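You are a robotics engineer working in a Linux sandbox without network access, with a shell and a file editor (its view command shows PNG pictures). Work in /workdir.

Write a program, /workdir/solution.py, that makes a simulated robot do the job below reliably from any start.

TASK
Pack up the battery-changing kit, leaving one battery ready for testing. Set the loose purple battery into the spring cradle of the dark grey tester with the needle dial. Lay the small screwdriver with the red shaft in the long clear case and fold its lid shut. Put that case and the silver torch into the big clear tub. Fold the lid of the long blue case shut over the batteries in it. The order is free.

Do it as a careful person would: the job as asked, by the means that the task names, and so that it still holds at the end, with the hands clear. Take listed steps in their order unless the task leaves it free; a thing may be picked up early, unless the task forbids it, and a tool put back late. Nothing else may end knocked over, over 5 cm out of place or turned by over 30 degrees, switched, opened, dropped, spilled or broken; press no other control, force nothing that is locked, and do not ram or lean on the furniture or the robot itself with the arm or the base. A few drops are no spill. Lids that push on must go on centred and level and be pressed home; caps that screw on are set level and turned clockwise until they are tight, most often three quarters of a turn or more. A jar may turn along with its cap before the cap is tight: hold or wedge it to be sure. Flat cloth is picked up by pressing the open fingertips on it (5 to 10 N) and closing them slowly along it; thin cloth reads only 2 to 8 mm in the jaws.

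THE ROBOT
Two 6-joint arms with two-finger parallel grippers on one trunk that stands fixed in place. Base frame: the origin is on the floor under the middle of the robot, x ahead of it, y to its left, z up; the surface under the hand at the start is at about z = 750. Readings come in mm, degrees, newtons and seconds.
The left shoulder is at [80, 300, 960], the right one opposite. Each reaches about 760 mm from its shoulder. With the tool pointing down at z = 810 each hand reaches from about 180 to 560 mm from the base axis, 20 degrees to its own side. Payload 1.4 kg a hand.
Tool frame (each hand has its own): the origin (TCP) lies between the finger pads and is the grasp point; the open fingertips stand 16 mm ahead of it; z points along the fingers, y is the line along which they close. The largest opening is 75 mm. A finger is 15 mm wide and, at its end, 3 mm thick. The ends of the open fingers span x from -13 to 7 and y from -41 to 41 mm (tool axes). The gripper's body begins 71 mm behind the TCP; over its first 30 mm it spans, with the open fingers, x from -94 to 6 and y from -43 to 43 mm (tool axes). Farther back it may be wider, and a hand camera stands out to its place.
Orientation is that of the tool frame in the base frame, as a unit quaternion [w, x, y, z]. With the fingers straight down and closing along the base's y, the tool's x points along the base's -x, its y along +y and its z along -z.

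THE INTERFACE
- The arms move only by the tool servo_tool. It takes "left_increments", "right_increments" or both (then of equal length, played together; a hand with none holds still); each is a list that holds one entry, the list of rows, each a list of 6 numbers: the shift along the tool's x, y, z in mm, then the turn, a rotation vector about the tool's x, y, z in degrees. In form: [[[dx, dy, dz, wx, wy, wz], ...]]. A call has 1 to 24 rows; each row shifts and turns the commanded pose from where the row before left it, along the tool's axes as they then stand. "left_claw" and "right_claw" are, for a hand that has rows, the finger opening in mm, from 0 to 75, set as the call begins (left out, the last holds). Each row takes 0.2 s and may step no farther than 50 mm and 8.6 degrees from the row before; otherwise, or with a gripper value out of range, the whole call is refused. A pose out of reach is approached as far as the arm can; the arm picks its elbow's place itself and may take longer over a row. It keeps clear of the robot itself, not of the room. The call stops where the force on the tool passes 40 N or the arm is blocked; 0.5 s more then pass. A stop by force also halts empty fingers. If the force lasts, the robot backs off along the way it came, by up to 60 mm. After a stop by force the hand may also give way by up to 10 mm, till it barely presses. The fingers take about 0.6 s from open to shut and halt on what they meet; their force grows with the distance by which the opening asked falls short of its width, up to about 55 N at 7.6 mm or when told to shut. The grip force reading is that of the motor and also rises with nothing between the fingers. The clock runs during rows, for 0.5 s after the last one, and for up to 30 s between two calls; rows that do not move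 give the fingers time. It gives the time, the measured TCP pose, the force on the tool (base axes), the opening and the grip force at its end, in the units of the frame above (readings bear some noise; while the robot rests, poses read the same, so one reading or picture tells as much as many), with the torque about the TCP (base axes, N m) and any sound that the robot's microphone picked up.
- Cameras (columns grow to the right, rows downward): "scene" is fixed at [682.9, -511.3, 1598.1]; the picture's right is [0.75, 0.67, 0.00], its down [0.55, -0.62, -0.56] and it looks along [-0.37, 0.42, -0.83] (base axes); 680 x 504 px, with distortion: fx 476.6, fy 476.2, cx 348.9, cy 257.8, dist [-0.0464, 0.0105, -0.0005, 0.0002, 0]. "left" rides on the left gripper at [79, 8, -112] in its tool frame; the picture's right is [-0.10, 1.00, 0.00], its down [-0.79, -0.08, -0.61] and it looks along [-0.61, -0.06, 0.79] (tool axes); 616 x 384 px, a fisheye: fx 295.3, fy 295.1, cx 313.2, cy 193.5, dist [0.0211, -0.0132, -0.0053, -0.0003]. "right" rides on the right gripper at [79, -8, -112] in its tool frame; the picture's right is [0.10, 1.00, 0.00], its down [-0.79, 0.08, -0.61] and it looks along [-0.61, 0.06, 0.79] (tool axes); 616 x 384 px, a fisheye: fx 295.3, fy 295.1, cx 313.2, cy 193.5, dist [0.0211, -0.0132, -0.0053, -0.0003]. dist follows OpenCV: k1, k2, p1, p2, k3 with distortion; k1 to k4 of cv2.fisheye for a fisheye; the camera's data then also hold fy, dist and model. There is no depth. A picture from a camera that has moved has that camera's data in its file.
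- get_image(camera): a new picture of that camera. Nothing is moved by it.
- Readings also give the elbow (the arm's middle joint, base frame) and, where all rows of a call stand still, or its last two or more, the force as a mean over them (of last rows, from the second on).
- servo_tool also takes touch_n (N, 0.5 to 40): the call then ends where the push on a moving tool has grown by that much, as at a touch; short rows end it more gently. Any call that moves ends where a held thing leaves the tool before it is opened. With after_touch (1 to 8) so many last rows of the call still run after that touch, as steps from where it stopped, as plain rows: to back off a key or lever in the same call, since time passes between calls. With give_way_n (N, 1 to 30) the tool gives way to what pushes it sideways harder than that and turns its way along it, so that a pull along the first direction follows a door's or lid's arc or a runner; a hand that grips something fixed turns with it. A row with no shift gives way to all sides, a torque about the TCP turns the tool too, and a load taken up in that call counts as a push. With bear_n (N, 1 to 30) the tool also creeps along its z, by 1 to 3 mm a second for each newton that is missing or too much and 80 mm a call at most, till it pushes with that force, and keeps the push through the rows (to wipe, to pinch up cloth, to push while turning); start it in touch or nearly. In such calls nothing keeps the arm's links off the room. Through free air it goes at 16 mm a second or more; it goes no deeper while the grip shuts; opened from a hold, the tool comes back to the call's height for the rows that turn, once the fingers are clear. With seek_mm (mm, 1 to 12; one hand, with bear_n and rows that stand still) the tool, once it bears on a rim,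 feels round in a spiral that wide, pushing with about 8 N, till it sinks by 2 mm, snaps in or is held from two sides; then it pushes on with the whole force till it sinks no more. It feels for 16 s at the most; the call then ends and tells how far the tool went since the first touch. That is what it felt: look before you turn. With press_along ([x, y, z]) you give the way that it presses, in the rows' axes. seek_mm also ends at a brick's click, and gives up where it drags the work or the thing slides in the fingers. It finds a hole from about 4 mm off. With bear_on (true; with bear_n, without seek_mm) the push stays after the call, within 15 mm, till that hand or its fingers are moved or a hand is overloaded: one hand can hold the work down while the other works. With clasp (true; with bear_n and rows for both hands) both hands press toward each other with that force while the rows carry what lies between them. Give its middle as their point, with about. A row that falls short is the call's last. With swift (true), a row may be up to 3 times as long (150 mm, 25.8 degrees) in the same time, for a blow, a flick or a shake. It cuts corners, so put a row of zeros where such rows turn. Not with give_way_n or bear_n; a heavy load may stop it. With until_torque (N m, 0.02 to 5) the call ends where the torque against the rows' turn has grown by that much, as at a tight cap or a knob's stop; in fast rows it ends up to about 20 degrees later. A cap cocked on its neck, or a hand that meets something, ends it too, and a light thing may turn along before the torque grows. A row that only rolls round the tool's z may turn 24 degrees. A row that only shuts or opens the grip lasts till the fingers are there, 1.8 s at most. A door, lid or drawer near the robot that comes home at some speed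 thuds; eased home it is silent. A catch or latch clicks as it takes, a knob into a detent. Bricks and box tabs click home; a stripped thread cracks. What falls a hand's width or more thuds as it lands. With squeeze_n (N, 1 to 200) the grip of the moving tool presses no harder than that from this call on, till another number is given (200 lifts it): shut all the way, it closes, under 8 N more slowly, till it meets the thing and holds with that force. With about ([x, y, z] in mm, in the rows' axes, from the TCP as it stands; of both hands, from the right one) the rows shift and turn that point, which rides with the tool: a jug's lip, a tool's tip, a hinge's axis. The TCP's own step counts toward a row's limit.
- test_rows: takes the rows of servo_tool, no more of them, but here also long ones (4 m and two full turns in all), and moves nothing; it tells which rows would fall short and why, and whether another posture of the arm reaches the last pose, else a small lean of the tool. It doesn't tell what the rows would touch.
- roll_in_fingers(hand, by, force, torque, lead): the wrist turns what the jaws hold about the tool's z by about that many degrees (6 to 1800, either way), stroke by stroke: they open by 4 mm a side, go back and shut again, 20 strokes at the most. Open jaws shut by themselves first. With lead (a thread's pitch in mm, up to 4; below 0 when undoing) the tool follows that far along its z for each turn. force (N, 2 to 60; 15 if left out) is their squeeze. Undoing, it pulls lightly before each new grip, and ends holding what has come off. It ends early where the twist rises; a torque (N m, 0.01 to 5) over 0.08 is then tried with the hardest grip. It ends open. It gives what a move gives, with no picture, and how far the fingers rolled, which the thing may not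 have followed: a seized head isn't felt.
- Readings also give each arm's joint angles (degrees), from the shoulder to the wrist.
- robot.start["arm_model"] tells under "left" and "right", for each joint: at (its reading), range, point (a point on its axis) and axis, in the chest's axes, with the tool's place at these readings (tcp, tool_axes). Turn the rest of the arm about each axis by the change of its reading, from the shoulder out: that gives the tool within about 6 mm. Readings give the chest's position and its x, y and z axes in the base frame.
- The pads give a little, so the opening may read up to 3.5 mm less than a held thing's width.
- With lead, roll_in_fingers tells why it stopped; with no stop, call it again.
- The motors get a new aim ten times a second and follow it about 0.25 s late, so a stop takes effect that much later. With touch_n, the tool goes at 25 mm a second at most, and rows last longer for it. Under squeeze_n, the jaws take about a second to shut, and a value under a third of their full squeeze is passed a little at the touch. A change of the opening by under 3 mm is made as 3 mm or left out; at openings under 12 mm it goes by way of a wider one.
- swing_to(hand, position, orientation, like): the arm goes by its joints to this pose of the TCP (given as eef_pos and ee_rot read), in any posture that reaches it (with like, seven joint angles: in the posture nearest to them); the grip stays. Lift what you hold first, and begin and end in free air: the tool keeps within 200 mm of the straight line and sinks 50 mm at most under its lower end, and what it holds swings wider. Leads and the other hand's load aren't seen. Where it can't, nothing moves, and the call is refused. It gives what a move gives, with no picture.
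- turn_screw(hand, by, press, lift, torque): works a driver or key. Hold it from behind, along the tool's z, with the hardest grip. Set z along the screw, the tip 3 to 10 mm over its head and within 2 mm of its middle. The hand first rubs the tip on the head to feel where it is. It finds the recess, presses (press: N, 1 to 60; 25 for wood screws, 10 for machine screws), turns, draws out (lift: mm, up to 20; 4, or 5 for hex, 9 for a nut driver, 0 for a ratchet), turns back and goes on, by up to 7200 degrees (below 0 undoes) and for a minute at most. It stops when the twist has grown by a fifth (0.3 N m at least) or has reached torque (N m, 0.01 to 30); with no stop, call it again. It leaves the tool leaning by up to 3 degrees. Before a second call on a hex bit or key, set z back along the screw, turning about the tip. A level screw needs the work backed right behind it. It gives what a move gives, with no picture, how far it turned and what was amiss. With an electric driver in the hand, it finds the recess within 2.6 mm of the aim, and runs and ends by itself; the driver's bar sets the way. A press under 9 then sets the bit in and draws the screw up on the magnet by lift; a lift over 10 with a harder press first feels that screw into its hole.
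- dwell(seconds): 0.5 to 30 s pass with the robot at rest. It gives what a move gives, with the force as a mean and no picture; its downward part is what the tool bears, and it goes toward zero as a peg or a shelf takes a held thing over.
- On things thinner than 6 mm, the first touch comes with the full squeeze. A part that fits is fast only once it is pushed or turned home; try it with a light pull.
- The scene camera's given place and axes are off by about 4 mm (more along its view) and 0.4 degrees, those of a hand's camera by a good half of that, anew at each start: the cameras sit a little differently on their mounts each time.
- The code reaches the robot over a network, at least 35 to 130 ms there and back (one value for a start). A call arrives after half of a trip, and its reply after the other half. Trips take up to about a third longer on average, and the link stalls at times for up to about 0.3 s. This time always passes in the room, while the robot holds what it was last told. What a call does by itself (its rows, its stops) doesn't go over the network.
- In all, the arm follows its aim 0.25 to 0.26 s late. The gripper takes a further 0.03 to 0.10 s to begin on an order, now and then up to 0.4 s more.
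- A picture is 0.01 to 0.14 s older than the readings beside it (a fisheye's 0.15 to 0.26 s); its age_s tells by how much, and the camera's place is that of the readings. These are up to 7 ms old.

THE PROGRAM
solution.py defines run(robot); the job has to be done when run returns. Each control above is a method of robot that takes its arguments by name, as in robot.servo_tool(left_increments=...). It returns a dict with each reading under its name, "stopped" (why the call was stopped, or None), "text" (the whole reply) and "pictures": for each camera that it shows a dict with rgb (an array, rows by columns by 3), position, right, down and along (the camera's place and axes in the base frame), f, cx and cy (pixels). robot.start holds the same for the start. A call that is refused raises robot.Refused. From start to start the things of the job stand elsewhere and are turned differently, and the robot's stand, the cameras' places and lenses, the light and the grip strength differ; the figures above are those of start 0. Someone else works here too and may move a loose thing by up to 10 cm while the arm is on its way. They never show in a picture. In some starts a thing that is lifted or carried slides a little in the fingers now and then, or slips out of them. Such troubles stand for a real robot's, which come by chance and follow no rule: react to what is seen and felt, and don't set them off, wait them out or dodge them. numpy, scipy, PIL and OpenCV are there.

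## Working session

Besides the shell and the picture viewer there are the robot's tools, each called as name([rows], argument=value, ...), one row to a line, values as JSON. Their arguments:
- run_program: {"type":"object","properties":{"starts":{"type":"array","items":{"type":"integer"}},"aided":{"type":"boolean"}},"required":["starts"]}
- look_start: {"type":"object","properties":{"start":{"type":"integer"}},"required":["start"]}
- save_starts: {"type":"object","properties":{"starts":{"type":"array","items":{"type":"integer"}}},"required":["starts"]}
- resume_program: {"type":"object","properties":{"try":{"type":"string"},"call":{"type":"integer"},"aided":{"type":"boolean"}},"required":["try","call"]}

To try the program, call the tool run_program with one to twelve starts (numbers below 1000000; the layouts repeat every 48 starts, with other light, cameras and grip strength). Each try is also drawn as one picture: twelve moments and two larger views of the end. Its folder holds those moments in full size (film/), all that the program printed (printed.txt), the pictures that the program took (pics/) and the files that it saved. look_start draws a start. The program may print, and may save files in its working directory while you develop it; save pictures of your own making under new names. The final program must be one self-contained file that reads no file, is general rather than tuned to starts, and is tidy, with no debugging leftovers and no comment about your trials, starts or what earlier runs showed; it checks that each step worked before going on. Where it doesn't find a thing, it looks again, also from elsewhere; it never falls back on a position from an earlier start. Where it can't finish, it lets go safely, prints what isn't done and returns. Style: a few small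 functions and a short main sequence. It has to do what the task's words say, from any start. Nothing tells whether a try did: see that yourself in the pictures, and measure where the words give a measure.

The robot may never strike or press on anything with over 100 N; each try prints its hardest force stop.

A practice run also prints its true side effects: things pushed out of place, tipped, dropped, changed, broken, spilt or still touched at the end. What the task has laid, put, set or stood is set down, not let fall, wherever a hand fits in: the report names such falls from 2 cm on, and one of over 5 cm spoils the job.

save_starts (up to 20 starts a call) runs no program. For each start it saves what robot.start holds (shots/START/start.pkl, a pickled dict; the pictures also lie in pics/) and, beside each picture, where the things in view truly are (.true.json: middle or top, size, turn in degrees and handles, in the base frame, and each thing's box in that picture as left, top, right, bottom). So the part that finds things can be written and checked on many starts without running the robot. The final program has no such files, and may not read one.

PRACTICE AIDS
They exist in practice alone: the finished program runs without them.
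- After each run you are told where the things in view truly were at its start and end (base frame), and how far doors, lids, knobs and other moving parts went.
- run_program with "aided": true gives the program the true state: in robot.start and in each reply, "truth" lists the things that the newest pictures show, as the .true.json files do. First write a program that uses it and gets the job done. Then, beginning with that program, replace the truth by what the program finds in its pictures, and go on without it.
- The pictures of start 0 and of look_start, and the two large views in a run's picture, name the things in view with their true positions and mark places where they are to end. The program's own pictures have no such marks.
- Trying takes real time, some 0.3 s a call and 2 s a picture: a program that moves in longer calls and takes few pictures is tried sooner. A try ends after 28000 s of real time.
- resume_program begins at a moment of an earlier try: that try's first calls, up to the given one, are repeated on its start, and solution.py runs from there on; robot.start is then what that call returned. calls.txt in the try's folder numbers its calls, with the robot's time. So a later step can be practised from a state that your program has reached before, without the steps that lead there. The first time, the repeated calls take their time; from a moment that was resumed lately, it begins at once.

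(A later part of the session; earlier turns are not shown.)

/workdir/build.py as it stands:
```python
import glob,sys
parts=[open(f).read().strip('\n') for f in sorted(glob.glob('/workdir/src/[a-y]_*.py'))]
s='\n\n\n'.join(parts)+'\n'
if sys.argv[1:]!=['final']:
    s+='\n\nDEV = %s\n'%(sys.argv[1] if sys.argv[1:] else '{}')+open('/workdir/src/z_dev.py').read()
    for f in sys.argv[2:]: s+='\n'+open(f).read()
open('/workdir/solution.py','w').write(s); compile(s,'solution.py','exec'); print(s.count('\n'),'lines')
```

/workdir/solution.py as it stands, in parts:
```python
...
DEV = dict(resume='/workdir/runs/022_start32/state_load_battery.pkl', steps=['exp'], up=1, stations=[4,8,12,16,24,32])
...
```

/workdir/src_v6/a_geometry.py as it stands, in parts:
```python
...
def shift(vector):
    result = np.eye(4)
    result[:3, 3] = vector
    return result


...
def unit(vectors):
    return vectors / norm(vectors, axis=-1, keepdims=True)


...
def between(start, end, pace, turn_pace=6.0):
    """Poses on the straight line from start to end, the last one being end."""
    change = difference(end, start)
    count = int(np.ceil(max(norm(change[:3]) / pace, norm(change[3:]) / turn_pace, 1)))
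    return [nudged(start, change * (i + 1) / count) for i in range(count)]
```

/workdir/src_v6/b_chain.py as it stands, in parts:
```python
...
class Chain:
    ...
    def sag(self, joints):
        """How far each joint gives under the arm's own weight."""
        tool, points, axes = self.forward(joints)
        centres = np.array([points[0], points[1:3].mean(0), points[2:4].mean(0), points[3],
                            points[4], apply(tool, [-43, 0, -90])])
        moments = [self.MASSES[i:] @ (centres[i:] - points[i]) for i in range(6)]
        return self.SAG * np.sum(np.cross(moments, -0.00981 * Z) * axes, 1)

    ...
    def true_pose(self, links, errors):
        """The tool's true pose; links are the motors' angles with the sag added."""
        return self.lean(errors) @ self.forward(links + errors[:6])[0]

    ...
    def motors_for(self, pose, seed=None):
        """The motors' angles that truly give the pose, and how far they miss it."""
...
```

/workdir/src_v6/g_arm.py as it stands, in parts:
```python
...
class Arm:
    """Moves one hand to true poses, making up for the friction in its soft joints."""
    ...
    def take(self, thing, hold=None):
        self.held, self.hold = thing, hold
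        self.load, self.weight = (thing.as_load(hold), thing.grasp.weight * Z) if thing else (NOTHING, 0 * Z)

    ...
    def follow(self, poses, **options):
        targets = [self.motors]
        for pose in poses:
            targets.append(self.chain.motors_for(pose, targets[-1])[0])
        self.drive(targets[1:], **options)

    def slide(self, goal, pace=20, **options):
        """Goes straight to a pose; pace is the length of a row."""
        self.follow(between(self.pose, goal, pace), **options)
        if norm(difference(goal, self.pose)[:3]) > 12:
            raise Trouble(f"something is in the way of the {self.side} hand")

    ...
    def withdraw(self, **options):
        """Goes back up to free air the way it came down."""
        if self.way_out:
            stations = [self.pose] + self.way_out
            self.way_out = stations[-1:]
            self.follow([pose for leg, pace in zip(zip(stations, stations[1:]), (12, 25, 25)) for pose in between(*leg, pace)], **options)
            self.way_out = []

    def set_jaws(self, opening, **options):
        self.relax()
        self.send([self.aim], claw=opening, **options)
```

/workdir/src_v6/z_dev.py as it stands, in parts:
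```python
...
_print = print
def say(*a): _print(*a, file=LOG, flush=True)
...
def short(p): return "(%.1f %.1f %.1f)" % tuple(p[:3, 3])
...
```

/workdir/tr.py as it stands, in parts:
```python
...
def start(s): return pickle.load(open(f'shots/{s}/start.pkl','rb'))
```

resume_program(try="022_start32", call=115, aided=true)

```text
start 32: the program ran to its end; ended at 167 s after 7 calls; force stops 0; side effects: none; picture: runs/023_start32/film.png
truly, at the start (base frame, mm): doubtful battery middle [403.0, 191.0, 757.0], turned -2.0 degrees; tester cradle top [554.0, 81.0, 760.0], turned -90.0 degrees; small screwdriver middle [229.0, 150.0, 757.0], turned -70.0 degrees; clear case top [389.0, 103.0, 754.0], turned 9.0 degrees; clear case lid middle [382.0, 146.0, 804.0], turned to 95.0 degrees (shut 0.0, open 95.0); clear case middle [389.0, 103.0, 759.0], turned 9.0 degrees; clear plastic tub middle [560.0, -130.0, 808.0], turned -82.0 degrees; torch middle [265.0, -218.0, 772.0], turned -2.0 degrees; blue case lid middle [433.0, -406.0, 808.0], turned to 90.0 degrees (shut 0.0, open 95.0); new battery middle [386.0, -342.0, 761.0], turned -91.0 degrees; new battery middle [370.0, -340.0, 761.0], turned -88.0 degrees; new battery middle [403.0, -348.0, 761.0], turned 94.0 degrees; blue case middle [390.0, -406.0, 760.0], turned -90.0 degrees; notebook middle [580.0, -430.0, 756.0], turned -6.0 degrees; tester cradle spring middle [554.0, 106.0, 767.0], slid to -0.0 (shut 0.0, open 6.0); test button middle [578.0, 84.0, 773.0], slid to -0.0 (shut 0.0, open 3.0)
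truly, at the end (base frame, mm): doubtful battery middle [554.0, 64.0, 769.0], turned -87.0 degrees; tester cradle top [554.0, 64.0, 760.0], turned -84.0 degrees; small screwdriver middle [384.0, 96.0, 761.0], turned -173.0 degrees; clear case top [389.0, 103.0, 754.0], turned 9.0 degrees; clear case lid middle [389.0, 102.0, 774.0], turned to -0.0 degrees (shut 0.0, open 95.0); clear case middle [389.0, 103.0, 759.0], turned 9.0 degrees; clear plastic tub middle [562.0, -135.0, 808.0], turned -82.0 degrees; torch middle [265.0, -218.0, 772.0], turned -2.0 degrees; blue case lid middle [389.0, -406.0, 775.0], turned to -0.0 degrees (shut 0.0, open 95.0); test button middle [577.0, 69.0, 773.0], slid to -0.0 (shut 0.0, open 3.0); battery tester middle [589.0, 70.0, 764.0], turned -84.0 degrees; blue case middle [390.0, -406.0, 760.0], turned -90.0 degrees; yellow duster middle [473.0, -692.0, 751.0], its own corners [[363.0, -599.0, 751.0], [378.0, -796.0, 752.0], [576.0, -781.0, 752.0], [561.0, -585.0, 752.0]], 100% lying open; new battery middle [370.0, -340.0, 761.0], turned -88.0 degrees; new battery middle [386.0, -342.0, 761.0], turned -91.0 degrees; new battery middle [403.0, -348.0, 761.0], turned 94.0 degrees
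truly, parts that move: clear case lid turns from 0 (shut) to 95 (open) degrees: 95 at the start, -0 to 95 on the way, -0 at the end; blue case lid turns from 0 (shut) to 95 (open) degrees: 90 at the start, -0 to 90 on the way, -0 at the end; tester cradle spring slides from 0 (shut) to 6 (open) mm: -0 at the start, -0 to 3.5 on the way, 3.3 at the end; test button slides from 0 (shut) to 3 (open) mm: -0 at the start, -0 to -0 on the way, -0 at the end; reverse button slides from 0 (shut) to 2 (open) mm: -0 at the start, -0 to -0 on the way, -0 at the end; forward button slides from 0 (shut) to 2 (open) mm: -0 at the start, -0 to -0 on the way, -0 at the end
start (543.9 83.9 779.7) gap 12.9 T None None tilt None B None None
open (546.4 82.5 782.4) gap 18.9 T [555.0, 64.0, 760.0] -84.0 tilt 0 B [556.0, 64.0, 769.0] [758.0, 781.0]
4 (544.6 84.0 783.8) gap 18.8 T [554.0, 64.0, 760.0] -84.0 tilt 0 B [554.0, 64.0, 769.0] [758.0, 780.0]
8 (541.9 84.5 787.7) gap 18.9 T [554.0, 64.0, 760.0] -84.0 tilt 0 B [554.0, 64.0, 769.0] [758.0, 780.0]
12 (541.2 84.5 792.9) gap 18.9 T [554.0, 64.0, 760.0] -84.0 tilt 0 B [554.0, 64.0, 769.0] [758.0, 780.0]
16 (539.1 86.0 794.4) gap 18.9 T [554.0, 64.0, 760.0] -84.0 tilt 0 B [554.0, 64.0, 769.0] [758.0, 780.0]
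24 (538.2 85.5 806.5) gap 18.9 T [554.0, 64.0, 760.0] -84.0 tilt 0 B [554.0, 64.0, 769.0] [758.0, 780.0]
32 (534.1 87.4 810.5) gap 18.9 T [554.0, 64.0, 760.0] -84.0 tilt 0 B [554.0, 64.0, 769.0] [758.0, 780.0]
```

```bash
cd /workdir && cat > ex7.py <<'EOF'
def tell(arm, tag):
    T={t["name"]:t for t in arm.robot.truth or []}
    c=T.get("tester cradle",{}); b=T.get("doubtful battery",{}); t=T.get("battery tester",{})
    _print(tag, short(arm.pose), "gap", arm.gap, "T", c.get("top"), c.get("yaw"), "B", b.get("centre"), b.get("foot_top_z"))
def exp(bench):
    arm = bench.arms[0]; arm.aim = arm.motors; arm.take(None); arm.way_out=[]
    arm.set_jaws(DEV.get("open", 19)); tell(arm, "open")
    p = arm.pose; f = p[:3, 2]
    d = unit(DEV["up"] * Z - f)
    for s in DEV["stations"]:
        arm.follow(between(arm.pose, shift(s * d) @ p, DEV.get("pace", 12))); tell(arm, s)
    for i in range(3):
        arm.slide(shift(20*Z) @ arm.pose); tell(arm, "up")
EOF
python3 build.py "dict(resume='/workdir/runs/022_start32/state_load_battery.pkl', steps=['exp'], up=1, stations=[32])" ex7.py
```

```text
1879 lines
```

resume_program(try="022_start32", call=115, aided=true)

```text
start 32: the program ran to its end; ended at 166 s after 5 calls; force stops 0; side effects: none; picture: runs/024_start32/film.png
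truly, at the start (base frame, mm): doubtful battery middle [403.0, 191.0, 757.0], turned -2.0 degrees; tester cradle top [554.0, 81.0, 760.0], turned -90.0 degrees; small screwdriver middle [229.0, 150.0, 757.0], turned -70.0 degrees; clear case top [389.0, 103.0, 754.0], turned 9.0 degrees; clear case lid middle [382.0, 146.0, 804.0], turned to 95.0 degrees (shut 0.0, open 95.0); clear case middle [389.0, 103.0, 759.0], turned 9.0 degrees; clear plastic tub middle [560.0, -130.0, 808.0], turned -82.0 degrees; torch middle [265.0, -218.0, 772.0], turned -2.0 degrees; blue case lid middle [433.0, -406.0, 808.0], turned to 90.0 degrees (shut 0.0, open 95.0); new battery middle [386.0, -342.0, 761.0], turned -91.0 degrees; new battery middle [370.0, -340.0, 761.0], turned -88.0 degrees; new battery middle [403.0, -348.0, 761.0], turned 94.0 degrees; blue case middle [390.0, -406.0, 760.0], turned -90.0 degrees; notebook middle [580.0, -430.0, 756.0], turned -6.0 degrees; tester cradle spring middle [554.0, 106.0, 767.0], slid to -0.0 (shut 0.0, open 6.0); test button middle [578.0, 84.0, 773.0], slid to -0.0 (shut 0.0, open 3.0)
truly, at the end (base frame, mm): doubtful battery middle [556.0, 64.0, 769.0], turned -87.0 degrees; tester cradle top [555.0, 64.0, 760.0], turned -84.0 degrees; small screwdriver middle [384.0, 96.0, 761.0], turned -173.0 degrees; clear case top [389.0, 103.0, 754.0], turned 9.0 degrees; clear case lid middle [389.0, 102.0, 774.0], turned to -0.0 degrees (shut 0.0, open 95.0); clear case middle [389.0, 103.0, 759.0], turned 9.0 degrees; clear plastic tub middle [562.0, -135.0, 808.0], turned -82.0 degrees; torch middle [265.0, -218.0, 772.0], turned -2.0 degrees; blue case lid middle [389.0, -406.0, 775.0], turned to -0.0 degrees (shut 0.0,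 open 95.0); test button middle [579.0, 69.0, 773.0], slid to -0.0 (shut 0.0, open 3.0); tester needle middle [606.0, 82.0, 774.0], turned to -50.0 degrees (shut -50.0, open 50.0); battery tester middle [591.0, 70.0, 764.0], turned -84.0 degrees; blue case middle [390.0, -406.0, 760.0], turned -90.0 degrees; yellow duster middle [473.0, -692.0, 751.0], its own corners [[363.0, -599.0, 751.0], [378.0, -796.0, 752.0], [576.0, -781.0, 752.0], [561.0, -585.0, 752.0]], 100% lying open; new battery middle [370.0, -340.0, 761.0], turned -88.0 degrees; new battery middle [386.0, -342.0, 761.0], turned -91.0 degrees
truly, parts that move: clear case lid turns from 0 (shut) to 95 (open) degrees: 95 at the start, -0 to 95 on the way, -0 at the end; blue case lid turns from 0 (shut) to 95 (open) degrees: 90 at the start, -0 to 90 on the way, -0 at the end; tester cradle spring slides from 0 (shut) to 6 (open) mm: -0 at the start, -0 to -0 on the way, -0 at the end; test button slides from 0 (shut) to 3 (open) mm: -0 at the start, -0 to -0 on the way, -0 at the end; tester needle turns from -50 (shut) to 50 (open) degrees: -50 at the start, -50 to -50 on the way, -50 at the end
open (546.4 82.5 782.4) gap 18.9 T [555.0, 64.0, 760.0] -84.0 B [556.0, 64.0, 769.0] [758.0, 781.0]
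32 (534.4 89.1 809.5) gap 18.9 T [555.0, 64.0, 760.0] -84.0 B [556.0, 64.0, 769.0] [758.0, 780.0]
up (534.0 88.7 829.2) gap 18.9 T [555.0, 64.0, 760.0] -84.0 B [556.0, 64.0, 769.0] [758.0, 780.0]
up (532.7 89.0 847.8) gap 18.9 T [555.0, 64.0, 760.0] -84.0 B [556.0, 64.0, 769.0] [758.0, 780.0]
up (532.8 88.6 868.3) gap 18.9 T [555.0, 64.0, 760.0] -84.0 B [556.0, 64.0, 769.0] [758.0, 780.0]
```

```bash
cd /workdir && python3 build.py "dict(resume='/workdir/runs/022_start32/state_load_battery.pkl', steps=['exp'], up=6, stations=[12,24,32])" ex7.py
```

```text
1879 lines
```

resume_program(try="022_start32", call=115, aided=true)

```text
start 32: the program ran to its end; ended at 168 s after 7 calls; force stops 0; side effects: none; picture: runs/025_start32/film.png
truly, at the start (base frame, mm): doubtful battery middle [403.0, 191.0, 757.0], turned -2.0 degrees; tester cradle top [554.0, 81.0, 760.0], turned -90.0 degrees; small screwdriver middle [229.0, 150.0, 757.0], turned -70.0 degrees; clear case top [389.0, 103.0, 754.0], turned 9.0 degrees; clear case lid middle [382.0, 146.0, 804.0], turned to 95.0 degrees (shut 0.0, open 95.0); clear case middle [389.0, 103.0, 759.0], turned 9.0 degrees; clear plastic tub middle [560.0, -130.0, 808.0], turned -82.0 degrees; torch middle [265.0, -218.0, 772.0], turned -2.0 degrees; blue case lid middle [433.0, -406.0, 808.0], turned to 90.0 degrees (shut 0.0, open 95.0); new battery middle [386.0, -342.0, 761.0], turned -91.0 degrees; new battery middle [370.0, -340.0, 761.0], turned -88.0 degrees; new battery middle [403.0, -348.0, 761.0], turned 94.0 degrees; blue case middle [390.0, -406.0, 760.0], turned -90.0 degrees; notebook middle [580.0, -430.0, 756.0], turned -6.0 degrees; tester cradle spring middle [554.0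, 106.0, 767.0], slid to -0.0 (shut 0.0, open 6.0); test button middle [578.0, 84.0, 773.0], slid to -0.0 (shut 0.0, open 3.0)
truly, at the end (base frame, mm): doubtful battery middle [554.0, 64.0, 769.0], turned -88.0 degrees; tester cradle top [554.0, 64.0, 760.0], turned -85.0 degrees; small screwdriver middle [384.0, 96.0, 761.0], turned -173.0 degrees; clear case top [389.0, 103.0, 754.0], turned 9.0 degrees; clear case lid middle [389.0, 102.0, 774.0], turned to -0.0 degrees (shut 0.0, open 95.0); clear case middle [389.0, 103.0, 759.0], turned 9.0 degrees; clear plastic tub middle [562.0, -135.0, 808.0], turned -82.0 degrees; torch middle [265.0, -218.0, 772.0], turned -2.0 degrees; blue case lid middle [389.0, -406.0, 775.0], turned to -0.0 degrees (shut 0.0, open 95.0); test button middle [577.0, 69.0, 773.0], slid to -0.0 (shut 0.0, open 3.0); tester needle middle [604.0, 82.0, 774.0], turned to -50.0 degrees (shut -50.0, open 50.0); battery tester middle [589.0, 70.0, 764.0], turned -85.0 degrees; blue case middle [390.0, -406.0, 760.0], turned -90.0 degrees; yellow duster middle [473.0, -692.0, 751.0], its own corners [[363.0, -599.0, 751.0], [378.0, -796.0, 752.0], [576.0, -781.0, 752.0], [561.0, -585.0, 752.0]], 100% lying open; new battery middle [370.0, -340.0, 761.0], turned -88.0 degrees; new battery middle [386.0, -342.0, 761.0], turned -91.0 degrees
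truly, parts that move: clear case lid turns from 0 (shut) to 95 (open) degrees: 95 at the start, -0 to 95 on the way, -0 at the end; blue case lid turns from 0 (shut) to 95 (open) degrees: 90 at the start, -0 to 90 on the way, -0 at the end; tester cradle spring slides from 0 (shut) to 6 (open) mm: -0 at the start, -0 to -0 on the way, -0 at the end; test button slides from 0 (shut) to 3 (open) mm: -0 at the start, -0 to -0 on the way, -0 at the end; tester needle turns from -50 (shut) to 50 (open) degrees: -50 at the start, -50 to -50 on the way, -50 at the end
open (546.4 82.5 782.4) gap 18.9 T [555.0, 64.0, 760.0] -84.0 B [556.0, 64.0, 769.0] [758.0, 781.0]
12 (542.2 84.8 789.0) gap 18.9 T [554.0, 64.0, 760.0] -85.0 B [554.0, 64.0, 769.0] [758.0, 780.0]
24 (544.1 83.7 806.1) gap 18.9 T [554.0, 64.0, 760.0] -85.0 B [554.0, 64.0, 769.0] [758.0, 780.0]
32 (543.2 84.2 814.6) gap 18.9 T [554.0, 64.0, 760.0] -85.0 B [554.0, 64.0, 769.0] [758.0, 780.0]
up (541.6 85.1 831.9) gap 18.9 T [554.0, 64.0, 760.0] -85.0 B [554.0, 64.0, 769.0] [758.0, 780.0]
up (541.0 85.5 853.3) gap 18.9 T [554.0, 64.0, 760.0] -85.0 B [554.0, 64.0, 769.0] [758.0, 780.0]
up (541.6 85.0 873.4) gap 18.9 T [554.0, 64.0, 760.0] -85.0 B [554.0, 64.0, 769.0] [758.0, 780.0]
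```

```bash
cd /workdir && sed -i 's/    arm.set_jaws(DEV.get("open", 19)); tell(arm, "open")/    if DEV.get("open"): arm.set_jaws(DEV["open"])\n    arm.robot.truth = arm.robot.truth or arm.robot.start["truth"]; tell(arm, "open")/' ex7.py && python3 build.py "dict(resume='/workdir/runs/022_start32/state_load_battery.pkl', steps=['exp'], up=1, stations=[10,21,32])" ex7.py; grep -n -A8 "#114 " runs/022_start32/log.txt | cut -c1-220 | head -7; ls runs/022_start32
```

```text
1880 lines
159:  #114 t160.0 l (543.9 81.8 777.7) z [ 62.5 -28.9 -72.5] F [ 3.5 -2.5  0.5] gap 12.9 27.8 battery>554,65,769,-87/24 | tester>554,65,760,-85 | tub>562,-135,808,-82/116 | tester sprin>3.5 | battery test>590,71,764,-85/
160-  #115 t160.9 l (544.9 82.0 778.6) z [ 62.9 -28.7 -72.2] F [-3.3  1.   0.2] gap 12.9 27.8 
161-  #116 t161.9 l (546.3 81.2 780.1) z [ 63.6 -29.1 -71.4] F [-0.6 -0.4  0.3] gap 18.9 0.0 
162-   LET GO TRUE [0.1 1.  2. ] yaw -3 span 23
163-  #117 t164.2 l (525.1 104.5 911.0) z [ 60.8 -14.1 -78.1] F [-4.8  3.5 -2.2] gap 18.9 0.1 battery>516,76,772,-80/25 | tester>513,76,760,-81 | tester sprin>1.8 | battery test>548,84,764,-81/27
164-  #118 t169.6 l (423.8 127.9 911.1) z [ 28.2 -17.  -94.4] F [-0.3  0.5  0.3] gap 75.0 0.1 
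165-  #119 t171.6 l (425.1 137.0 910.2) z [ 18.7 -18.2 -96.5] F [ 2.6 -1.7 -0.1] gap 75.0 0.1 
calls.txt
film
film.png
log.txt
pics
printed.txt
shots.pkl
solution.py
state_load_battery.pkl
state_put_back.pkl
state_return_tub.pkl
state_shut_blue_case.pkl
state_shut_clear_case.pkl
state_stand_clear.pkl
state_stow_case.pkl
state_stow_screwdriver.pkl
state_stow_torch.pkl
```

resume_program(try="022_start32", call=116, aided=true)

```text
start 32: the program ran to its end; ended at 167 s after 6 calls; force stops 0; side effects: none; picture: runs/026_start32/film.png
truly, at the start (base frame, mm): doubtful battery middle [403.0, 191.0, 757.0], turned -2.0 degrees; tester cradle top [554.0, 81.0, 760.0], turned -90.0 degrees; small screwdriver middle [229.0, 150.0, 757.0], turned -70.0 degrees; clear case top [389.0, 103.0, 754.0], turned 9.0 degrees; clear case lid middle [382.0, 146.0, 804.0], turned to 95.0 degrees (shut 0.0, open 95.0); clear case middle [389.0, 103.0, 759.0], turned 9.0 degrees; clear plastic tub middle [560.0, -130.0, 808.0], turned -82.0 degrees; torch middle [265.0, -218.0, 772.0], turned -2.0 degrees; blue case lid middle [433.0, -406.0, 808.0], turned to 90.0 degrees (shut 0.0, open 95.0); new battery middle [386.0, -342.0, 761.0], turned -91.0 degrees; new battery middle [370.0, -340.0, 761.0], turned -88.0 degrees; new battery middle [403.0, -348.0, 761.0], turned 94.0 degrees; blue case middle [390.0, -406.0, 760.0], turned -90.0 degrees; notebook middle [580.0, -430.0, 756.0], turned -6.0 degrees; tester cradle spring middle [554.0, 106.0, 767.0], slid to -0.0 (shut 0.0, open 6.0); test button middle [578.0, 84.0, 773.0], slid to -0.0 (shut 0.0, open 3.0)
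truly, at the end (base frame, mm): doubtful battery middle [549.0, 67.0, 769.0], turned -89.0 degrees; tester cradle top [549.0, 67.0, 760.0], turned -86.0 degrees; small screwdriver middle [384.0, 96.0, 761.0], turned -173.0 degrees; clear case top [389.0, 103.0, 754.0], turned 9.0 degrees; clear case lid middle [389.0, 102.0, 774.0], turned to -0.0 degrees (shut 0.0, open 95.0); clear case middle [389.0, 103.0, 759.0], turned 9.0 degrees; clear plastic tub middle [562.0, -135.0, 808.0], turned -82.0 degrees; torch middle [265.0, -218.0, 772.0], turned -2.0 degrees; blue case lid middle [389.0, -406.0, 775.0], turned to -0.0 degrees (shut 0.0, open 95.0); test button middle [572.0, 71.0, 773.0], slid to -0.0 (shut 0.0, open 3.0); tester needle middle [600.0, 84.0, 774.0], turned to -50.0 degrees (shut -50.0, open 50.0); battery tester middle [584.0, 72.0, 764.0], turned -86.0 degrees; blue case middle [390.0, -406.0, 760.0], turned -90.0 degrees; yellow duster middle [473.0, -692.0, 751.0], its own corners [[363.0, -599.0, 751.0], [378.0, -796.0, 752.0], [576.0, -781.0, 752.0], [561.0, -585.0, 752.0]], 100% lying open; new battery middle [370.0, -340.0, 761.0], turned -88.0 degrees; new battery middle [386.0, -342.0, 761.0], turned -91.0 degrees
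truly, parts that move: clear case lid turns from 0 (shut) to 95 (open) degrees: 95 at the start, -0 to 95 on the way, -0 at the end; blue case lid turns from 0 (shut) to 95 (open) degrees: 90 at the start, -0 to 90 on the way, -0 at the end; tester cradle spring slides from 0 (shut) to 6 (open) mm: -0 at the start, -0 to -0 on the way, -0 at the end; test button slides from 0 (shut) to 3 (open) mm: -0 at the start, -0 to -0 on the way, -0 at the end; tester needle turns from -50 (shut) to 50 (open) degrees: -50 at the start, -50 to -50 on the way, -50 at the end
open (545.8 83.5 781.4) gap 18.9 T [553.0, 64.0, 760.0] -84.0 B [554.0, 64.0, 769.0] [758.0, 781.0]
10 (539.3 87.1 784.8) gap 18.9 T [548.0, 67.0, 760.0] -85.0 B [549.0, 67.0, 769.0] [758.0, 780.0]
21 (538.0 86.6 801.8) gap 18.9 T [549.0, 67.0, 760.0] -86.0 B [549.0, 67.0, 769.0] [758.0, 780.0]
32 (532.1 89.9 807.6) gap 18.9 T [549.0, 67.0, 760.0] -86.0 B [549.0, 67.0, 769.0] [758.0, 780.0]
up (529.9 91.0 825.5) gap 18.9 T [549.0, 67.0, 760.0] -86.0 B [549.0, 67.0, 769.0] [758.0, 780.0]
up (528.7 92.3 845.1) gap 18.9 T [549.0, 67.0, 760.0] -86.0 B [549.0, 67.0, 769.0] [758.0, 780.0]
up (528.7 91.9 864.4) gap 18.9 T [549.0, 67.0, 760.0] -86.0 B [549.0, 67.0, 769.0] [758.0, 780.0]
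```

```bash
cd /workdir && cat > ex8.py <<'EOF'
_send = Arm.send
def send(s, aims, claw=None, **o):
    if DEV.get("rows"):
        say("   aims", *[short(s.chain.true_pose(a + s.chain.sag(a), s.chain.errors)) for a in [s.aim, *aims][:7]])
    return _send(s, aims, claw, **o)
Arm.send = send
EOF
grep "state load_battery" runs/022_start32/log.txt runs/022_start27/log.txt; python3 build.py "dict(resume='/workdir/runs/022_start32/state_load_battery.pkl', steps=['insert_battery'], rows=1)" ex8.py
```

```text
runs/022_start32/log.txt:== state load_battery at call 82
runs/022_start32/log.txt:== state load_battery at call 283
runs/022_start27/log.txt:== state load_battery at call 90
1872 lines
```

```bash
cd /workdir && python3 build.py "dict(resume='/workdir/runs/022_start27/state_load_battery.pkl', steps=['insert_battery'], rows=1)" ex8.py
```

```text
1872 lines
```

resume_program(try="022_start27", call=90, aided=true)

```text
start 27: the program ran to its end; ended at 174 s after 34 calls; force stops 0; side effects: none; picture: runs/027_start27/film.png
truly, at the start (base frame, mm): doubtful battery middle [514.0, 227.0, 757.0], turned 97.0 degrees; tester cradle top [554.0, 31.0, 760.0], turned -90.0 degrees; small screwdriver middle [213.0, -31.0, 757.0], turned 108.0 degrees; clear case top [394.0, 105.0, 754.0], turned 172.0 degrees; clear case lid middle [388.0, 62.0, 804.0], turned to 95.0 degrees (shut 0.0, open 95.0); clear case middle [394.0, 105.0, 759.0], turned 172.0 degrees; clear plastic tub middle [438.0, -181.0, 808.0], turned -80.0 degrees; torch middle [232.0, -309.0, 772.0], turned 83.0 degrees; blue case lid middle [433.0, -456.0, 808.0], turned to 90.0 degrees (shut 0.0, open 95.0); new battery middle [386.0, -392.0, 761.0], turned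 -91.0 degrees; new battery middle [370.0, -390.0, 761.0], turned -88.0 degrees; new battery middle [403.0, -398.0, 761.0], turned 94.0 degrees; blue case middle [390.0, -456.0, 760.0], turned -90.0 degrees; notebook middle [580.0, -480.0, 756.0], turned -6.0 degrees; tester cradle spring middle [554.0, 56.0, 767.0], slid to -0.0 (shut 0.0, open 6.0); plush bee middle [667.0, 467.0, 778.0]
truly, at the end (base frame, mm): doubtful battery middle [554.0, 15.0, 769.0], turned -90.0 degrees; tester cradle top [552.0, 15.0, 760.0], turned -87.0 degrees; small screwdriver middle [392.0, 114.0, 761.0], turned 170.0 degrees; clear case lid middle [394.0, 107.0, 774.0], turned to -0.0 degrees (shut 0.0, open 95.0); clear case middle [394.0, 106.0, 759.0], turned 171.0 degrees; clear plastic tub middle [493.0, -207.0, 808.0], turned -80.0 degrees; torch middle [232.0, -309.0, 772.0], turned 83.0 degrees; blue case lid middle [389.0, -456.0, 775.0], turned to -0.0 degrees (shut 0.0, open 95.0); tester cradle spring middle [551.0, 43.0, 767.0], slid to 3.3 (shut 0.0, open 6.0); test button middle [576.0, 19.0, 773.0], slid to -0.0 (shut 0.0, open 3.0); tester needle middle [604.0, 31.0, 774.0], turned to -50.0 degrees (shut -50.0, open 50.0); battery tester middle [588.0, 19.0, 764.0], turned -87.0 degrees; blue case middle [390.0, -456.0, 760.0], turned -90.0 degrees; new battery middle [370.0, -390.0, 761.0], turned -88.0 degrees; new battery middle [386.0, -392.0, 761.0], turned -91.0 degrees; new battery middle [403.0, -398.0, 761.0], turned 94.0 degrees
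truly, parts that move: clear case lid turns from 0 (shut) to 95 (open) degrees: 95 at the start, -0 to 95 on the way, -0 at the end; blue case lid turns from 0 (shut) to 95 (open) degrees: 90 at the start, -0 to 90 on the way, -0 at the end; tester cradle spring slides from 0 (shut) to 6 (open) mm: -0 at the start, -0 to 3.5 on the way, 3.3 at the end; test button slides from 0 (shut) to 3 (open) mm: -0 at the start, -0 to -0 on the way, -0 at the end; reverse button slides from 0 (shut) to 2 (open) mm: -0 at the start, -0 to -0 on the way, -0 at the end; forward button slides from 0 (shut) to 2 (open) mm: -0 at the start, -0 to -0 on the way, -0 at the end; tester needle turns from -50 (shut) to 50 (open) degrees: -50 at the start, -50 to -50 on the way, -50 at the end
```

```bash
cd /workdir && grep -A14 "PLATE grip" runs/027_start27/log.txt | cut -c1-230
```

```text
   PLATE grip (-9.3 -4.7 19.0) was (-9.3 -4.7 19.0) TRUE [ 1. -0.  9.] yaw -3 span 34
   aims (539.2 37.9 784.8) (535.8 34.4 776.3) (532.6 33.1 770.1) (533.3 35.4 771.2) (529.5 35.2 764.4) (525.5 35.3 757.8) (521.3 35.6 751.3)
  #121 t170.3 l (539.4 30.5 776.5) z [ 64.  -13.9 -75.5] F [ 2.  -2.2  4. ] gap 13.0 31.0 battery>554,17,769,-90/23 | tester>553,17,760,-86 | tester sprin>3.5 | battery test>589,22,764,-86/27 | inhand [ 1.3  6.8 -2.8] yaw -0 span 
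   aims (520.7 37.4 749.9) (539.4 30.5 776.5) (539.4 30.5 776.5)
  #122 t171.2 l (540.3 31.2 778.1) z [ 64.4 -13.4 -75.3] F [ 2.  -1.6  0.1] gap 13.0 30.8 
   aims (539.4 30.5 776.5) (539.4 30.5 776.5)
  #123 t172.2 l (541.8 29.4 780.3) z [ 64.9 -14.1 -74.8] F [ 0.2 -0.3 -0.3] gap 19.0 0.1 battery>555,15,769,-90/22 | tester>553,15,760,-87 | battery test>589,19,764,-87/27
   LET GO TRUE [0.1 2.  2. ] yaw -3 span 22
   aims (539.4 30.5 776.5) (535.6 28.6 793.8) (531.9 29.8 803.9) (528.2 30.7 813.8) (528.8 31.6 838.4) (526.6 34.7 859.4) (524.3 37.9 880.4)
  #124 t174.4 l (521.0 47.3 912.4) z [ 65.3   4.7 -75.6] F [-2.6  3.3 -3.1] gap 19.0 0.0 
end t 174.4 cpu 3.957727215 MB 253
```

```bash
cd /workdir && grep -E "#11[5-8] " runs/022_start27/log.txt | cut -c1-100; cat > ex7.py <<'EOF'
def tell(arm, tag):
    T={t["name"]:t for t in arm.robot.truth or []}
    c=T.get("tester cradle",{}); b=T.get("doubtful battery",{}); t=T.get("battery tester",{})
    _print(tag, short(arm.pose), "gap", arm.gap, "T", c.get("top"), c.get("yaw"), "B", b.get("centre"), b.get("foot_top_z"))
def exp(bench):
    arm = bench.arms[0]; arm.take(None)
    arm.robot.truth = arm.robot.start["truth"]; tell(arm, "open")
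    p = arm.pose; f = p[:3, 2]
    arm.aim = arm.chain.motors_for(shift(DEV["lag"]) @ p, arm.motors)[0]
    d = unit(DEV["up"] * Z - f)
    for s in DEV["stations"]:
        arm.follow(between(arm.pose, shift(s * d) @ p, DEV.get("pace", 12)), rest=DEV.get("rest", 0)); tell(arm, s)
    arm.way_out = [shift(32 * d) @ p, shift(32 * d + [-8, 12, 40]) @ p]
    arm.withdraw(); tell(arm, "up")
    arm.robot.dwell(seconds=2); tell(arm, "later")
EOF
python3 build.py "dict(resume='/workdir/runs/022_start27/state_load_battery.pkl', steps=['exp'], up=1, stations=[], lag=[-2.2,0.9,-3.5])" ex7.py
```

```text
  #115 t164.3 l (539.3 30.6 776.9) z [ 64.2 -14.5 -75.3] F [ 2.9 -1.7  3.3] gap 13.0 30.6 battery>55
  #116 t165.2 l (540.3 31.0 778.7) z [ 64.6 -14.1 -75. ] F [-0.6 -0.2  0.3] gap 13.0 30.5 
  #117 t166.2 l (541.5 29.7 780.4) z [ 65.1 -14.6 -74.5] F [-2.2  2.9  2. ] gap 19.0 0.1 battery>555
  #118 t168.5 l (519.2 46.1 914.0) z [ 65.3   4.5 -75.6] F [ 3.8 -3.8 -2.5] gap 19.0 0.0 battery>523
1881 lines
```

resume_program(try="022_start27", call=117, aided=true)

```text
start 27: the program ran to its end; ended at 171 s after 2 calls; force stops 0; side effects: none; picture: runs/028_start27/film.png
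truly, at the start (base frame, mm): doubtful battery middle [514.0, 227.0, 757.0], turned 97.0 degrees; tester cradle top [554.0, 31.0, 760.0], turned -90.0 degrees; small screwdriver middle [213.0, -31.0, 757.0], turned 108.0 degrees; clear case top [394.0, 105.0, 754.0], turned 172.0 degrees; clear case lid middle [388.0, 62.0, 804.0], turned to 95.0 degrees (shut 0.0, open 95.0); clear case middle [394.0, 105.0, 759.0], turned 172.0 degrees; clear plastic tub middle [438.0, -181.0, 808.0], turned -80.0 degrees; torch middle [232.0, -309.0, 772.0], turned 83.0 degrees; blue case lid middle [433.0, -456.0, 808.0], turned to 90.0 degrees (shut 0.0, open 95.0); new battery middle [386.0, -392.0, 761.0], turned -91.0 degrees; new battery middle [370.0, -390.0, 761.0], turned -88.0 degrees; new battery middle [403.0, -398.0, 761.0], turned 94.0 degrees; blue case middle [390.0, -456.0, 760.0], turned -90.0 degrees; notebook middle [580.0, -480.0, 756.0], turned -6.0 degrees; tester cradle spring middle [554.0, 56.0, 767.0], slid to -0.0 (shut 0.0, open 6.0); plush bee middle [667.0, 467.0, 778.0]
truly, at the end (base frame, mm): doubtful battery middle [549.0, 17.0, 769.0], turned -91.0 degrees; tester cradle top [548.0, 17.0, 760.0], turned -88.0 degrees; small screwdriver middle [392.0, 114.0, 761.0], turned 170.0 degrees; clear case top [394.0, 106.0, 754.0], turned 171.0 degrees; clear case lid middle [394.0, 107.0, 774.0], turned to -0.0 degrees (shut 0.0, open 95.0); clear case middle [394.0, 106.0, 759.0], turned 171.0 degrees; clear plastic tub middle [493.0, -207.0, 808.0], turned -80.0 degrees; torch middle [232.0, -309.0, 772.0], turned 83.0 degrees; blue case lid middle [389.0, -456.0, 775.0], turned to -0.0 degrees (shut 0.0, open 95.0); test button middle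 [571.0, 20.0, 773.0], slid to -0.0 (shut 0.0, open 3.0); battery tester middle [583.0, 21.0, 764.0], turned -88.0 degrees; blue case middle [390.0, -456.0, 760.0], turned -90.0 degrees; new battery middle [370.0, -390.0, 761.0], turned -88.0 degrees; new battery middle [386.0, -392.0, 761.0], turned -91.0 degrees; new battery middle [403.0, -398.0, 761.0], turned 94.0 degrees; yellow duster middle [473.0, -742.0, 751.0], its own corners [[363.0, -649.0, 751.0], [378.0, -846.0, 752.0], [576.0, -831.0, 752.0], [561.0, -635.0, 752.0]], 100% lying open
truly, parts that move: clear case lid turns from 0 (shut) to 95 (open) degrees: 95 at the start, -0 to 95 on the way, -0 at the end; blue case lid turns from 0 (shut) to 95 (open) degrees: 90 at the start, -0 to 90 on the way, -0 at the end; tester cradle spring slides from 0 (shut) to 6 (open) mm: -0 at the start, -0 to -0 on the way, -0 at the end; test button slides from 0 (shut) to 3 (open) mm: -0 at the start, -0 to -0 on the way, -0 at the end
open (541.1 31.4 780.1) gap 19.0 T [553.0, 16.0, 760.0] -88.0 B [555.0, 16.0, 769.0] [758.0, 779.0]
up (520.6 45.4 847.0) gap 19.0 T [548.0, 17.0, 760.0] -88.0 B [549.0, 17.0, 769.0] [758.0, 779.0]
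later (520.6 45.4 847.0) gap 19.0 T [548.0, 17.0, 760.0] -88.0 B [549.0, 17.0, 769.0] [758.0, 779.0]
```

```bash
cd /workdir && grep -B4 -A2 "LET GO" runs/018_start17/log.txt | cut -c1-200; grep "state load_battery" runs/018_start17/log.txt; ls runs/018_start17/*.pkl
```

```text
  #98 t154.4 l (603.3 77.9 776.7) z [ 36.2 -52.6 -77. ] F [ 3.3 -0.8  2.9] gap 13.0 30.4 battery>604,64,768,-90/20 | tester>602,64,760,-89 | tester sprin>3.3 | battery test>638,67,764,-89/27 | inhand 
  #99 t155.5 l (604.9 78.5 777.4) z [ 36.7 -52.7 -76.7] F [ 1.9 -0.3  0.3] gap 13.0 31.1 
  #100 t156.5 l (606.4 78.1 778.6) z [ 37.2 -52.8 -76.3] F [ 2.8 -1.  -0.3] gap 14.9 0.0 tester>604,63,761,-88 | battery test>640,67,766,-88/33
  #101 t157.3 l (606.4 78.1 778.5) z [ 37.2 -52.8 -76.3] F [ 0.8 -0.3  1.1] gap 14.9 0.0 
   LET GO TRUE [0. 1. 2.] yaw -2 span 19
  #102 t159.6 l (590.2 94.9 906.3) z [ 35.3 -26.5 -89.7] F [ 6.5 -2.1  0.6] gap 14.9 0.0 battery>588,84,892,-90/32 | tester>587,86,885,-88 | battery test>622,88,890,-88/54
  #103 t165.7 l (449.9 131.5 904.6) z [ 33.4  -0.4 -94.3] F [ 2.7 -1.8 -2.2] gap 16.1 0.0 battery>450,132,888,69/39 | tester>455,128,884,70 | tester sprin>3 | battery test>422,128,868,70/109 | tester 
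== state load_battery at call 72
== state load_battery at call 291
runs/018_start17/shots.pkl
runs/018_start17/state_load_battery.pkl
runs/018_start17/state_put_back.pkl
runs/018_start17/state_shut_blue_case.pkl
runs/018_start17/state_shut_clear_case.pkl
runs/018_start17/state_stow_case.pkl
runs/018_start17/state_stow_screwdriver.pkl
runs/018_start17/state_stow_torch.pkl
```

```bash
cd /workdir && cat > ex7.py <<'EOF'
def tell(arm, tag):
    T={t["name"]:t for t in arm.robot.truth or []}
    c=T.get("tester cradle",{}); b=T.get("doubtful battery",{}); t=T.get("battery tester",{})
    _print(tag, short(arm.pose), "gap", arm.gap, "T", c.get("top"), c.get("yaw"), "B", b.get("centre"), b.get("foot_top_z"))
def exp(bench):
    arm = bench.arms[0]; arm.take(None)
    arm.aim = arm.chain.motors_for(shift(DEV["lag"]) @ arm.pose, arm.motors)[0]
    arm.send([arm.aim], claw=19); tell(arm, "open")
    p = arm.pose; f = p[:3, 2]
    d = unit(DEV["up"] * Z - f)
    for s in DEV["stations"]:
        arm.follow(between(arm.pose, shift(s * d) @ p, DEV.get("pace", 12)), rest=DEV.get("rest", 0)); tell(arm, s)
    arm.robot.dwell(seconds=2); tell(arm, "later")
EOF
python3 build.py "dict(resume='/workdir/runs/022_start27/state_load_battery.pkl', steps=['exp'], up=20, stations=[20,40], lag=[-1,-0.4,-1.8])" ex7.py
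```

```text
1879 lines
```

resume_program(try="022_start27", call=116, aided=true)

```text
start 27: the program ran to its end; ended at 172 s after 4 calls; force stops 0; side effects: none; picture: runs/029_start27/film.png
truly, at the start (base frame, mm): doubtful battery middle [514.0, 227.0, 757.0], turned 97.0 degrees; tester cradle top [554.0, 31.0, 760.0], turned -90.0 degrees; small screwdriver middle [213.0, -31.0, 757.0], turned 108.0 degrees; clear case top [394.0, 105.0, 754.0], turned 172.0 degrees; clear case lid middle [388.0, 62.0, 804.0], turned to 95.0 degrees (shut 0.0, open 95.0); clear case middle [394.0, 105.0, 759.0], turned 172.0 degrees; clear plastic tub middle [438.0, -181.0, 808.0], turned -80.0 degrees; torch middle [232.0, -309.0, 772.0], turned 83.0 degrees; blue case lid middle [433.0, -456.0, 808.0], turned to 90.0 degrees (shut 0.0, open 95.0); new battery middle [386.0, -392.0, 761.0], turned -91.0 degrees; new battery middle [370.0, -390.0, 761.0], turned -88.0 degrees; new battery middle [403.0, -398.0, 761.0], turned 94.0 degrees; blue case middle [390.0, -456.0, 760.0], turned -90.0 degrees; notebook middle [580.0, -480.0, 756.0], turned -6.0 degrees; tester cradle spring middle [554.0, 56.0, 767.0], slid to -0.0 (shut 0.0, open 6.0); plush bee middle [667.0, 467.0, 778.0]
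truly, at the end (base frame, mm): doubtful battery middle [553.0, 17.0, 769.0], turned -91.0 degrees; tester cradle top [552.0, 17.0, 760.0], turned -89.0 degrees; small screwdriver middle [392.0, 114.0, 761.0], turned 170.0 degrees; clear case top [394.0, 106.0, 754.0], turned 171.0 degrees; clear case lid middle [394.0, 107.0, 774.0], turned to -0.0 degrees (shut 0.0, open 95.0); clear case middle [394.0, 106.0, 759.0], turned 171.0 degrees; clear plastic tub middle [493.0, -207.0, 808.0], turned -80.0 degrees; torch middle [232.0, -309.0, 772.0], turned 83.0 degrees; blue case lid middle [389.0, -456.0, 775.0], turned to -0.0 degrees (shut 0.0, open 95.0); test button middle [576.0, 20.0, 773.0], slid to -0.0 (shut 0.0, open 3.0); battery tester middle [588.0, 20.0, 764.0], turned -89.0 degrees; blue case middle [390.0, -456.0, 760.0], turned -90.0 degrees; new battery middle [370.0, -390.0, 761.0], turned -88.0 degrees; new battery middle [386.0, -392.0, 761.0], turned -91.0 degrees; new battery middle [403.0, -398.0, 761.0], turned 94.0 degrees; yellow duster middle [473.0, -742.0, 751.0], its own corners [[363.0, -649.0, 751.0], [378.0, -846.0, 752.0], [576.0, -831.0, 752.0], [561.0, -635.0, 752.0]], 100% lying open
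truly, parts that move: clear case lid turns from 0 (shut) to 95 (open) degrees: 95 at the start, -0 to 95 on the way, -0 at the end; blue case lid turns from 0 (shut) to 95 (open) degrees: 90 at the start, -0 to 90 on the way, -0 at the end; tester cradle spring slides from 0 (shut) to 6 (open) mm: -0 at the start, -0 to -0 on the way, -0 at the end; test button slides from 0 (shut) to 3 (open) mm: -0 at the start, -0 to -0 on the way, -0 at the end
open (541.8 30.8 780.1) gap 19.0 T [554.0, 15.0, 760.0] -88.0 B [555.0, 15.0, 769.0] [758.0, 780.0]
20 (538.4 33.2 792.7) gap 19.0 T [552.0, 17.0, 760.0] -89.0 B [553.0, 17.0, 769.0] [758.0, 779.0]
40 (540.3 31.1 820.5) gap 19.0 T [552.0, 17.0, 760.0] -89.0 B [553.0, 17.0, 769.0] [758.0, 779.0]
later (540.3 31.1 820.5) gap 19.0 T [552.0, 17.0, 760.0] -89.0 B [553.0, 17.0, 769.0] [758.0, 779.0]
```

```bash
cd /workdir && cat >> ex7.py <<'EOF'
def exp2(bench):
    arm = bench.arms[0]; arm.take(None)
    arm.motors = arm.chain.motors_for(shift([0.4, -1.7, 0.3]) @ arm.pose, arm.motors)[0]
    arm.aim = arm.chain.motors_for(shift(DEV["lag"]) @ arm.pose, arm.motors)[0]
    arm.send([arm.aim], claw=19); tell(arm, "open")
    p = arm.pose; f = p[:3, 2]
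    d = unit(DEV["up"] * Z - f)
    arm.way_out = [shift(32 * d) @ p, shift(32 * d + [-8, 12, 60]) @ p]
    arm.withdraw(); tell(arm, "up")
    arm.robot.dwell(seconds=2); tell(arm, "later")
EOF
python3 build.py "dict(resume='/workdir/runs/022_start27/state_load_battery.pkl', steps=['exp2'], up=1, lag=[-1,-0.4,-1.8])" ex7.py
```

```text
1889 lines
```

resume_program(try="022_start27", call=116, aided=true)

```text
start 27: the program ran to its end; ended at 172 s after 3 calls; force stops 0; side effects: none; picture: runs/030_start27/film.png
truly, at the start (base frame, mm): doubtful battery middle [514.0, 227.0, 757.0], turned 97.0 degrees; tester cradle top [554.0, 31.0, 760.0], turned -90.0 degrees; small screwdriver middle [213.0, -31.0, 757.0], turned 108.0 degrees; clear case top [394.0, 105.0, 754.0], turned 172.0 degrees; clear case lid middle [388.0, 62.0, 804.0], turned to 95.0 degrees (shut 0.0, open 95.0); clear case middle [394.0, 105.0, 759.0], turned 172.0 degrees; clear plastic tub middle [438.0, -181.0, 808.0], turned -80.0 degrees; torch middle [232.0, -309.0, 772.0], turned 83.0 degrees; blue case lid middle [433.0, -456.0, 808.0], turned to 90.0 degrees (shut 0.0, open 95.0); new battery middle [386.0, -392.0, 761.0], turned -91.0 degrees; new battery middle [370.0, -390.0, 761.0], turned -88.0 degrees; new battery middle [403.0, -398.0, 761.0], turned 94.0 degrees; blue case middle [390.0, -456.0, 760.0], turned -90.0 degrees; notebook middle [580.0, -480.0, 756.0], turned -6.0 degrees; tester cradle spring middle [554.0, 56.0, 767.0], slid to -0.0 (shut 0.0, open 6.0); plush bee middle [667.0, 467.0, 778.0]
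truly, at the end (base frame, mm): doubtful battery middle [552.0, 16.0, 769.0], turned -92.0 degrees; tester cradle top [550.0, 16.0, 760.0], turned -89.0 degrees; small screwdriver middle [392.0, 114.0, 761.0], turned 170.0 degrees; clear case lid middle [394.0, 107.0, 774.0], turned to -0.0 degrees (shut 0.0, open 95.0); clear case middle [394.0, 106.0, 759.0], turned 171.0 degrees; clear plastic tub middle [493.0, -207.0, 808.0], turned -80.0 degrees; torch middle [232.0, -309.0, 772.0], turned 83.0 degrees; blue case lid middle [389.0, -456.0, 775.0], turned to -0.0 degrees (shut 0.0, open 95.0); tester cradle spring middle [549.0, 44.0, 767.0], slid to 3.2 (shut 0.0, open 6.0); test button middle [574.0, 20.0, 773.0], slid to -0.0 (shut 0.0, open 3.0); tester needle middle [602.0, 31.0, 774.0], turned to -50.0 degrees (shut -50.0, open 50.0); battery tester middle [586.0, 20.0, 764.0], turned -89.0 degrees; blue case middle [390.0, -456.0, 760.0], turned -90.0 degrees; new battery middle [370.0, -390.0, 761.0], turned -88.0 degrees; new battery middle [386.0, -392.0, 761.0], turned -91.0 degrees; new battery middle [403.0, -398.0, 761.0], turned 94.0 degrees
truly, parts that move: clear case lid turns from 0 (shut) to 95 (open) degrees: 95 at the start, -0 to 95 on the way, -0 at the end; blue case lid turns from 0 (shut) to 95 (open) degrees: 90 at the start, -0 to 90 on the way, -0 at the end; tester cradle spring slides from 0 (shut) to 6 (open) mm: -0 at the start, -0 to 3.5 on the way, 3.2 at the end; test button slides from 0 (shut) to 3 (open) mm: -0 at the start, -0 to -0 on the way, -0 at the end; tester needle turns from -50 (shut) to 50 (open) degrees: -50 at the start, -50 to -50 on the way, -50 at the end
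open (541.3 29.8 780.1) gap 19.0 T [553.0, 15.0, 760.0] -88.0 B [555.0, 15.0, 769.0] [758.0, 780.0]
up (520.7 45.9 869.1) gap 19.0 T [550.0, 16.0, 760.0] -89.0 B [552.0, 16.0, 769.0] [758.0, 779.0]
later (520.7 45.9 869.1) gap 19.0 T [550.0, 16.0, 760.0] -89.0 B [552.0, 16.0, 769.0] [758.0, 779.0]
```

```bash
cd /workdir && cat t70.py | head -30; python3 t70.py 2>&1 | tail -22 | cut -c1-200
```

```text
exec(open("dev.py").read())
import os
for run in sorted(glob.glob('runs/01[4-9]_*')+glob.glob('runs/02*_*')):
    if not os.path.exists(run+'/shots.pkl') or '018_start17' in run: continue
    st,S=pickle.load(open(run+'/shots.pkl','rb')); last={}; ever=set()
    for i,s in enumerate(S):
        if s['held']: ever.add(s['held'].split()[-1])
        for t in s['truth'] or []:
            n=t['name']
            if 'centre' not in t or n not in ('torch','clear plastic tub','battery tester','clear case','blue case','small screwdriver','doubtful battery'): continue
            c=np.array(t['centre'],float)
            if n in last and norm((c-last[n][0])[:2])>25 and n.split()[-1] not in ever:
                j=last[n][1]; hands=[(k,(S[k]['pose']@shift([0,0,0]))[:3,3].round().tolist()) for k in range(j,i+1) if S[k]['side']]
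                print(run[5:],n,last[n][0],'->',c,'yaw',last[n][2],t['yaw'],'shots',j,i,'cams',hands[-3:])
            last[n]=c,i,t['yaw']
015_start14 torch [ 304. -280.  772.] -> [ 347. -204.  772.] yaw 73.0 70.0 shots 50 51 cams [(51, [272.0, -381.0, 915.0])]
015_start9 clear plastic tub [516.  70. 808.] -> [516.  44. 808.] yaw 174.0 166.0 shots 31 32 cams [(31, [499.0, 363.0, 945.0]), (32, [498.0, 401.0, 893.0])]
015_start9 torch [212. 110. 772.] -> [222.  22. 772.] yaw -89.0 -87.0 shots 44 45 cams [(45, [243.0, 208.0, 907.0])]
016_start14 clear plastic tub [ 549. -145.  808.] -> [ 566. -194.  808.] yaw -179.0 -179.0 shots 2 3 cams [(2, [363.0, -206.0, 1058.0]), (3, [424.0, -400.0, 1041.0])]
016_start9 clear plastic tub [516.  71. 808.] -> [455. 124. 808.] yaw 176.0 176.0 shots 10 11 cams [(11, [414.0, 207.0, 996.0])]
017_start22 battery tester [638.  17. 764.] -> [550.  32. 764.] yaw -89.0 -96.0 shots 28 29 cams [(28, [553.0, 164.0, 864.0]), (29, [537.0, 115.0, 1017.0])]
018_start4 clear plastic tub [ 642. -234.  808.] -> [ 725. -287.  808.] yaw 0.0 1.0 shots 14 15 cams [(15, [334.0, -26.0, 999.0])]
021_start24 torch [ 282. -275.  772.] -> [ 293. -349.  772.] yaw -76.0 -76.0 shots 53 54 cams [(54, [242.0, -175.0, 916.0])]
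022_start27 clear plastic tub [ 438. -181.  808.] -> [ 493. -207.  808.] yaw -80.0 -80.0 shots 14 15 cams [(15, [208.0, 69.0, 1003.0])]
022_start27 battery tester [590.  32. 764.] -> [556.  28. 764.] yaw -89.0 -83.0 shots 38 39 cams [(38, [481.0, 113.0, 893.0]), (39, [354.0, -140.0, 1007.0])]
022_start32 battery tester [589.  78. 764.] -> [548.  84. 764.] yaw -85.0 -81.0 shots 39 40 cams [(39, [498.0, 178.0, 883.0]), (40, [400.0, 76.0, 1032.0])]
022_start32 battery tester [548.  84. 764.] -> [520. 229. 852.] yaw -81.0 -82.0 shots 45 46 cams [(46, [515.0, 335.0, 979.0])]
022_start32 battery tester [520. 229. 852.] -> [517. 203. 800.] yaw -82.0 -72.0 shots 47 48 cams [(48, [441.0, 202.0, 960.0])]
022_start32 battery tester [517. 203. 800.] -> [449. 194. 764.] yaw -72.0 -80.0 shots 61 62 cams [(62, [519.0, 333.0, 978.0])]
```

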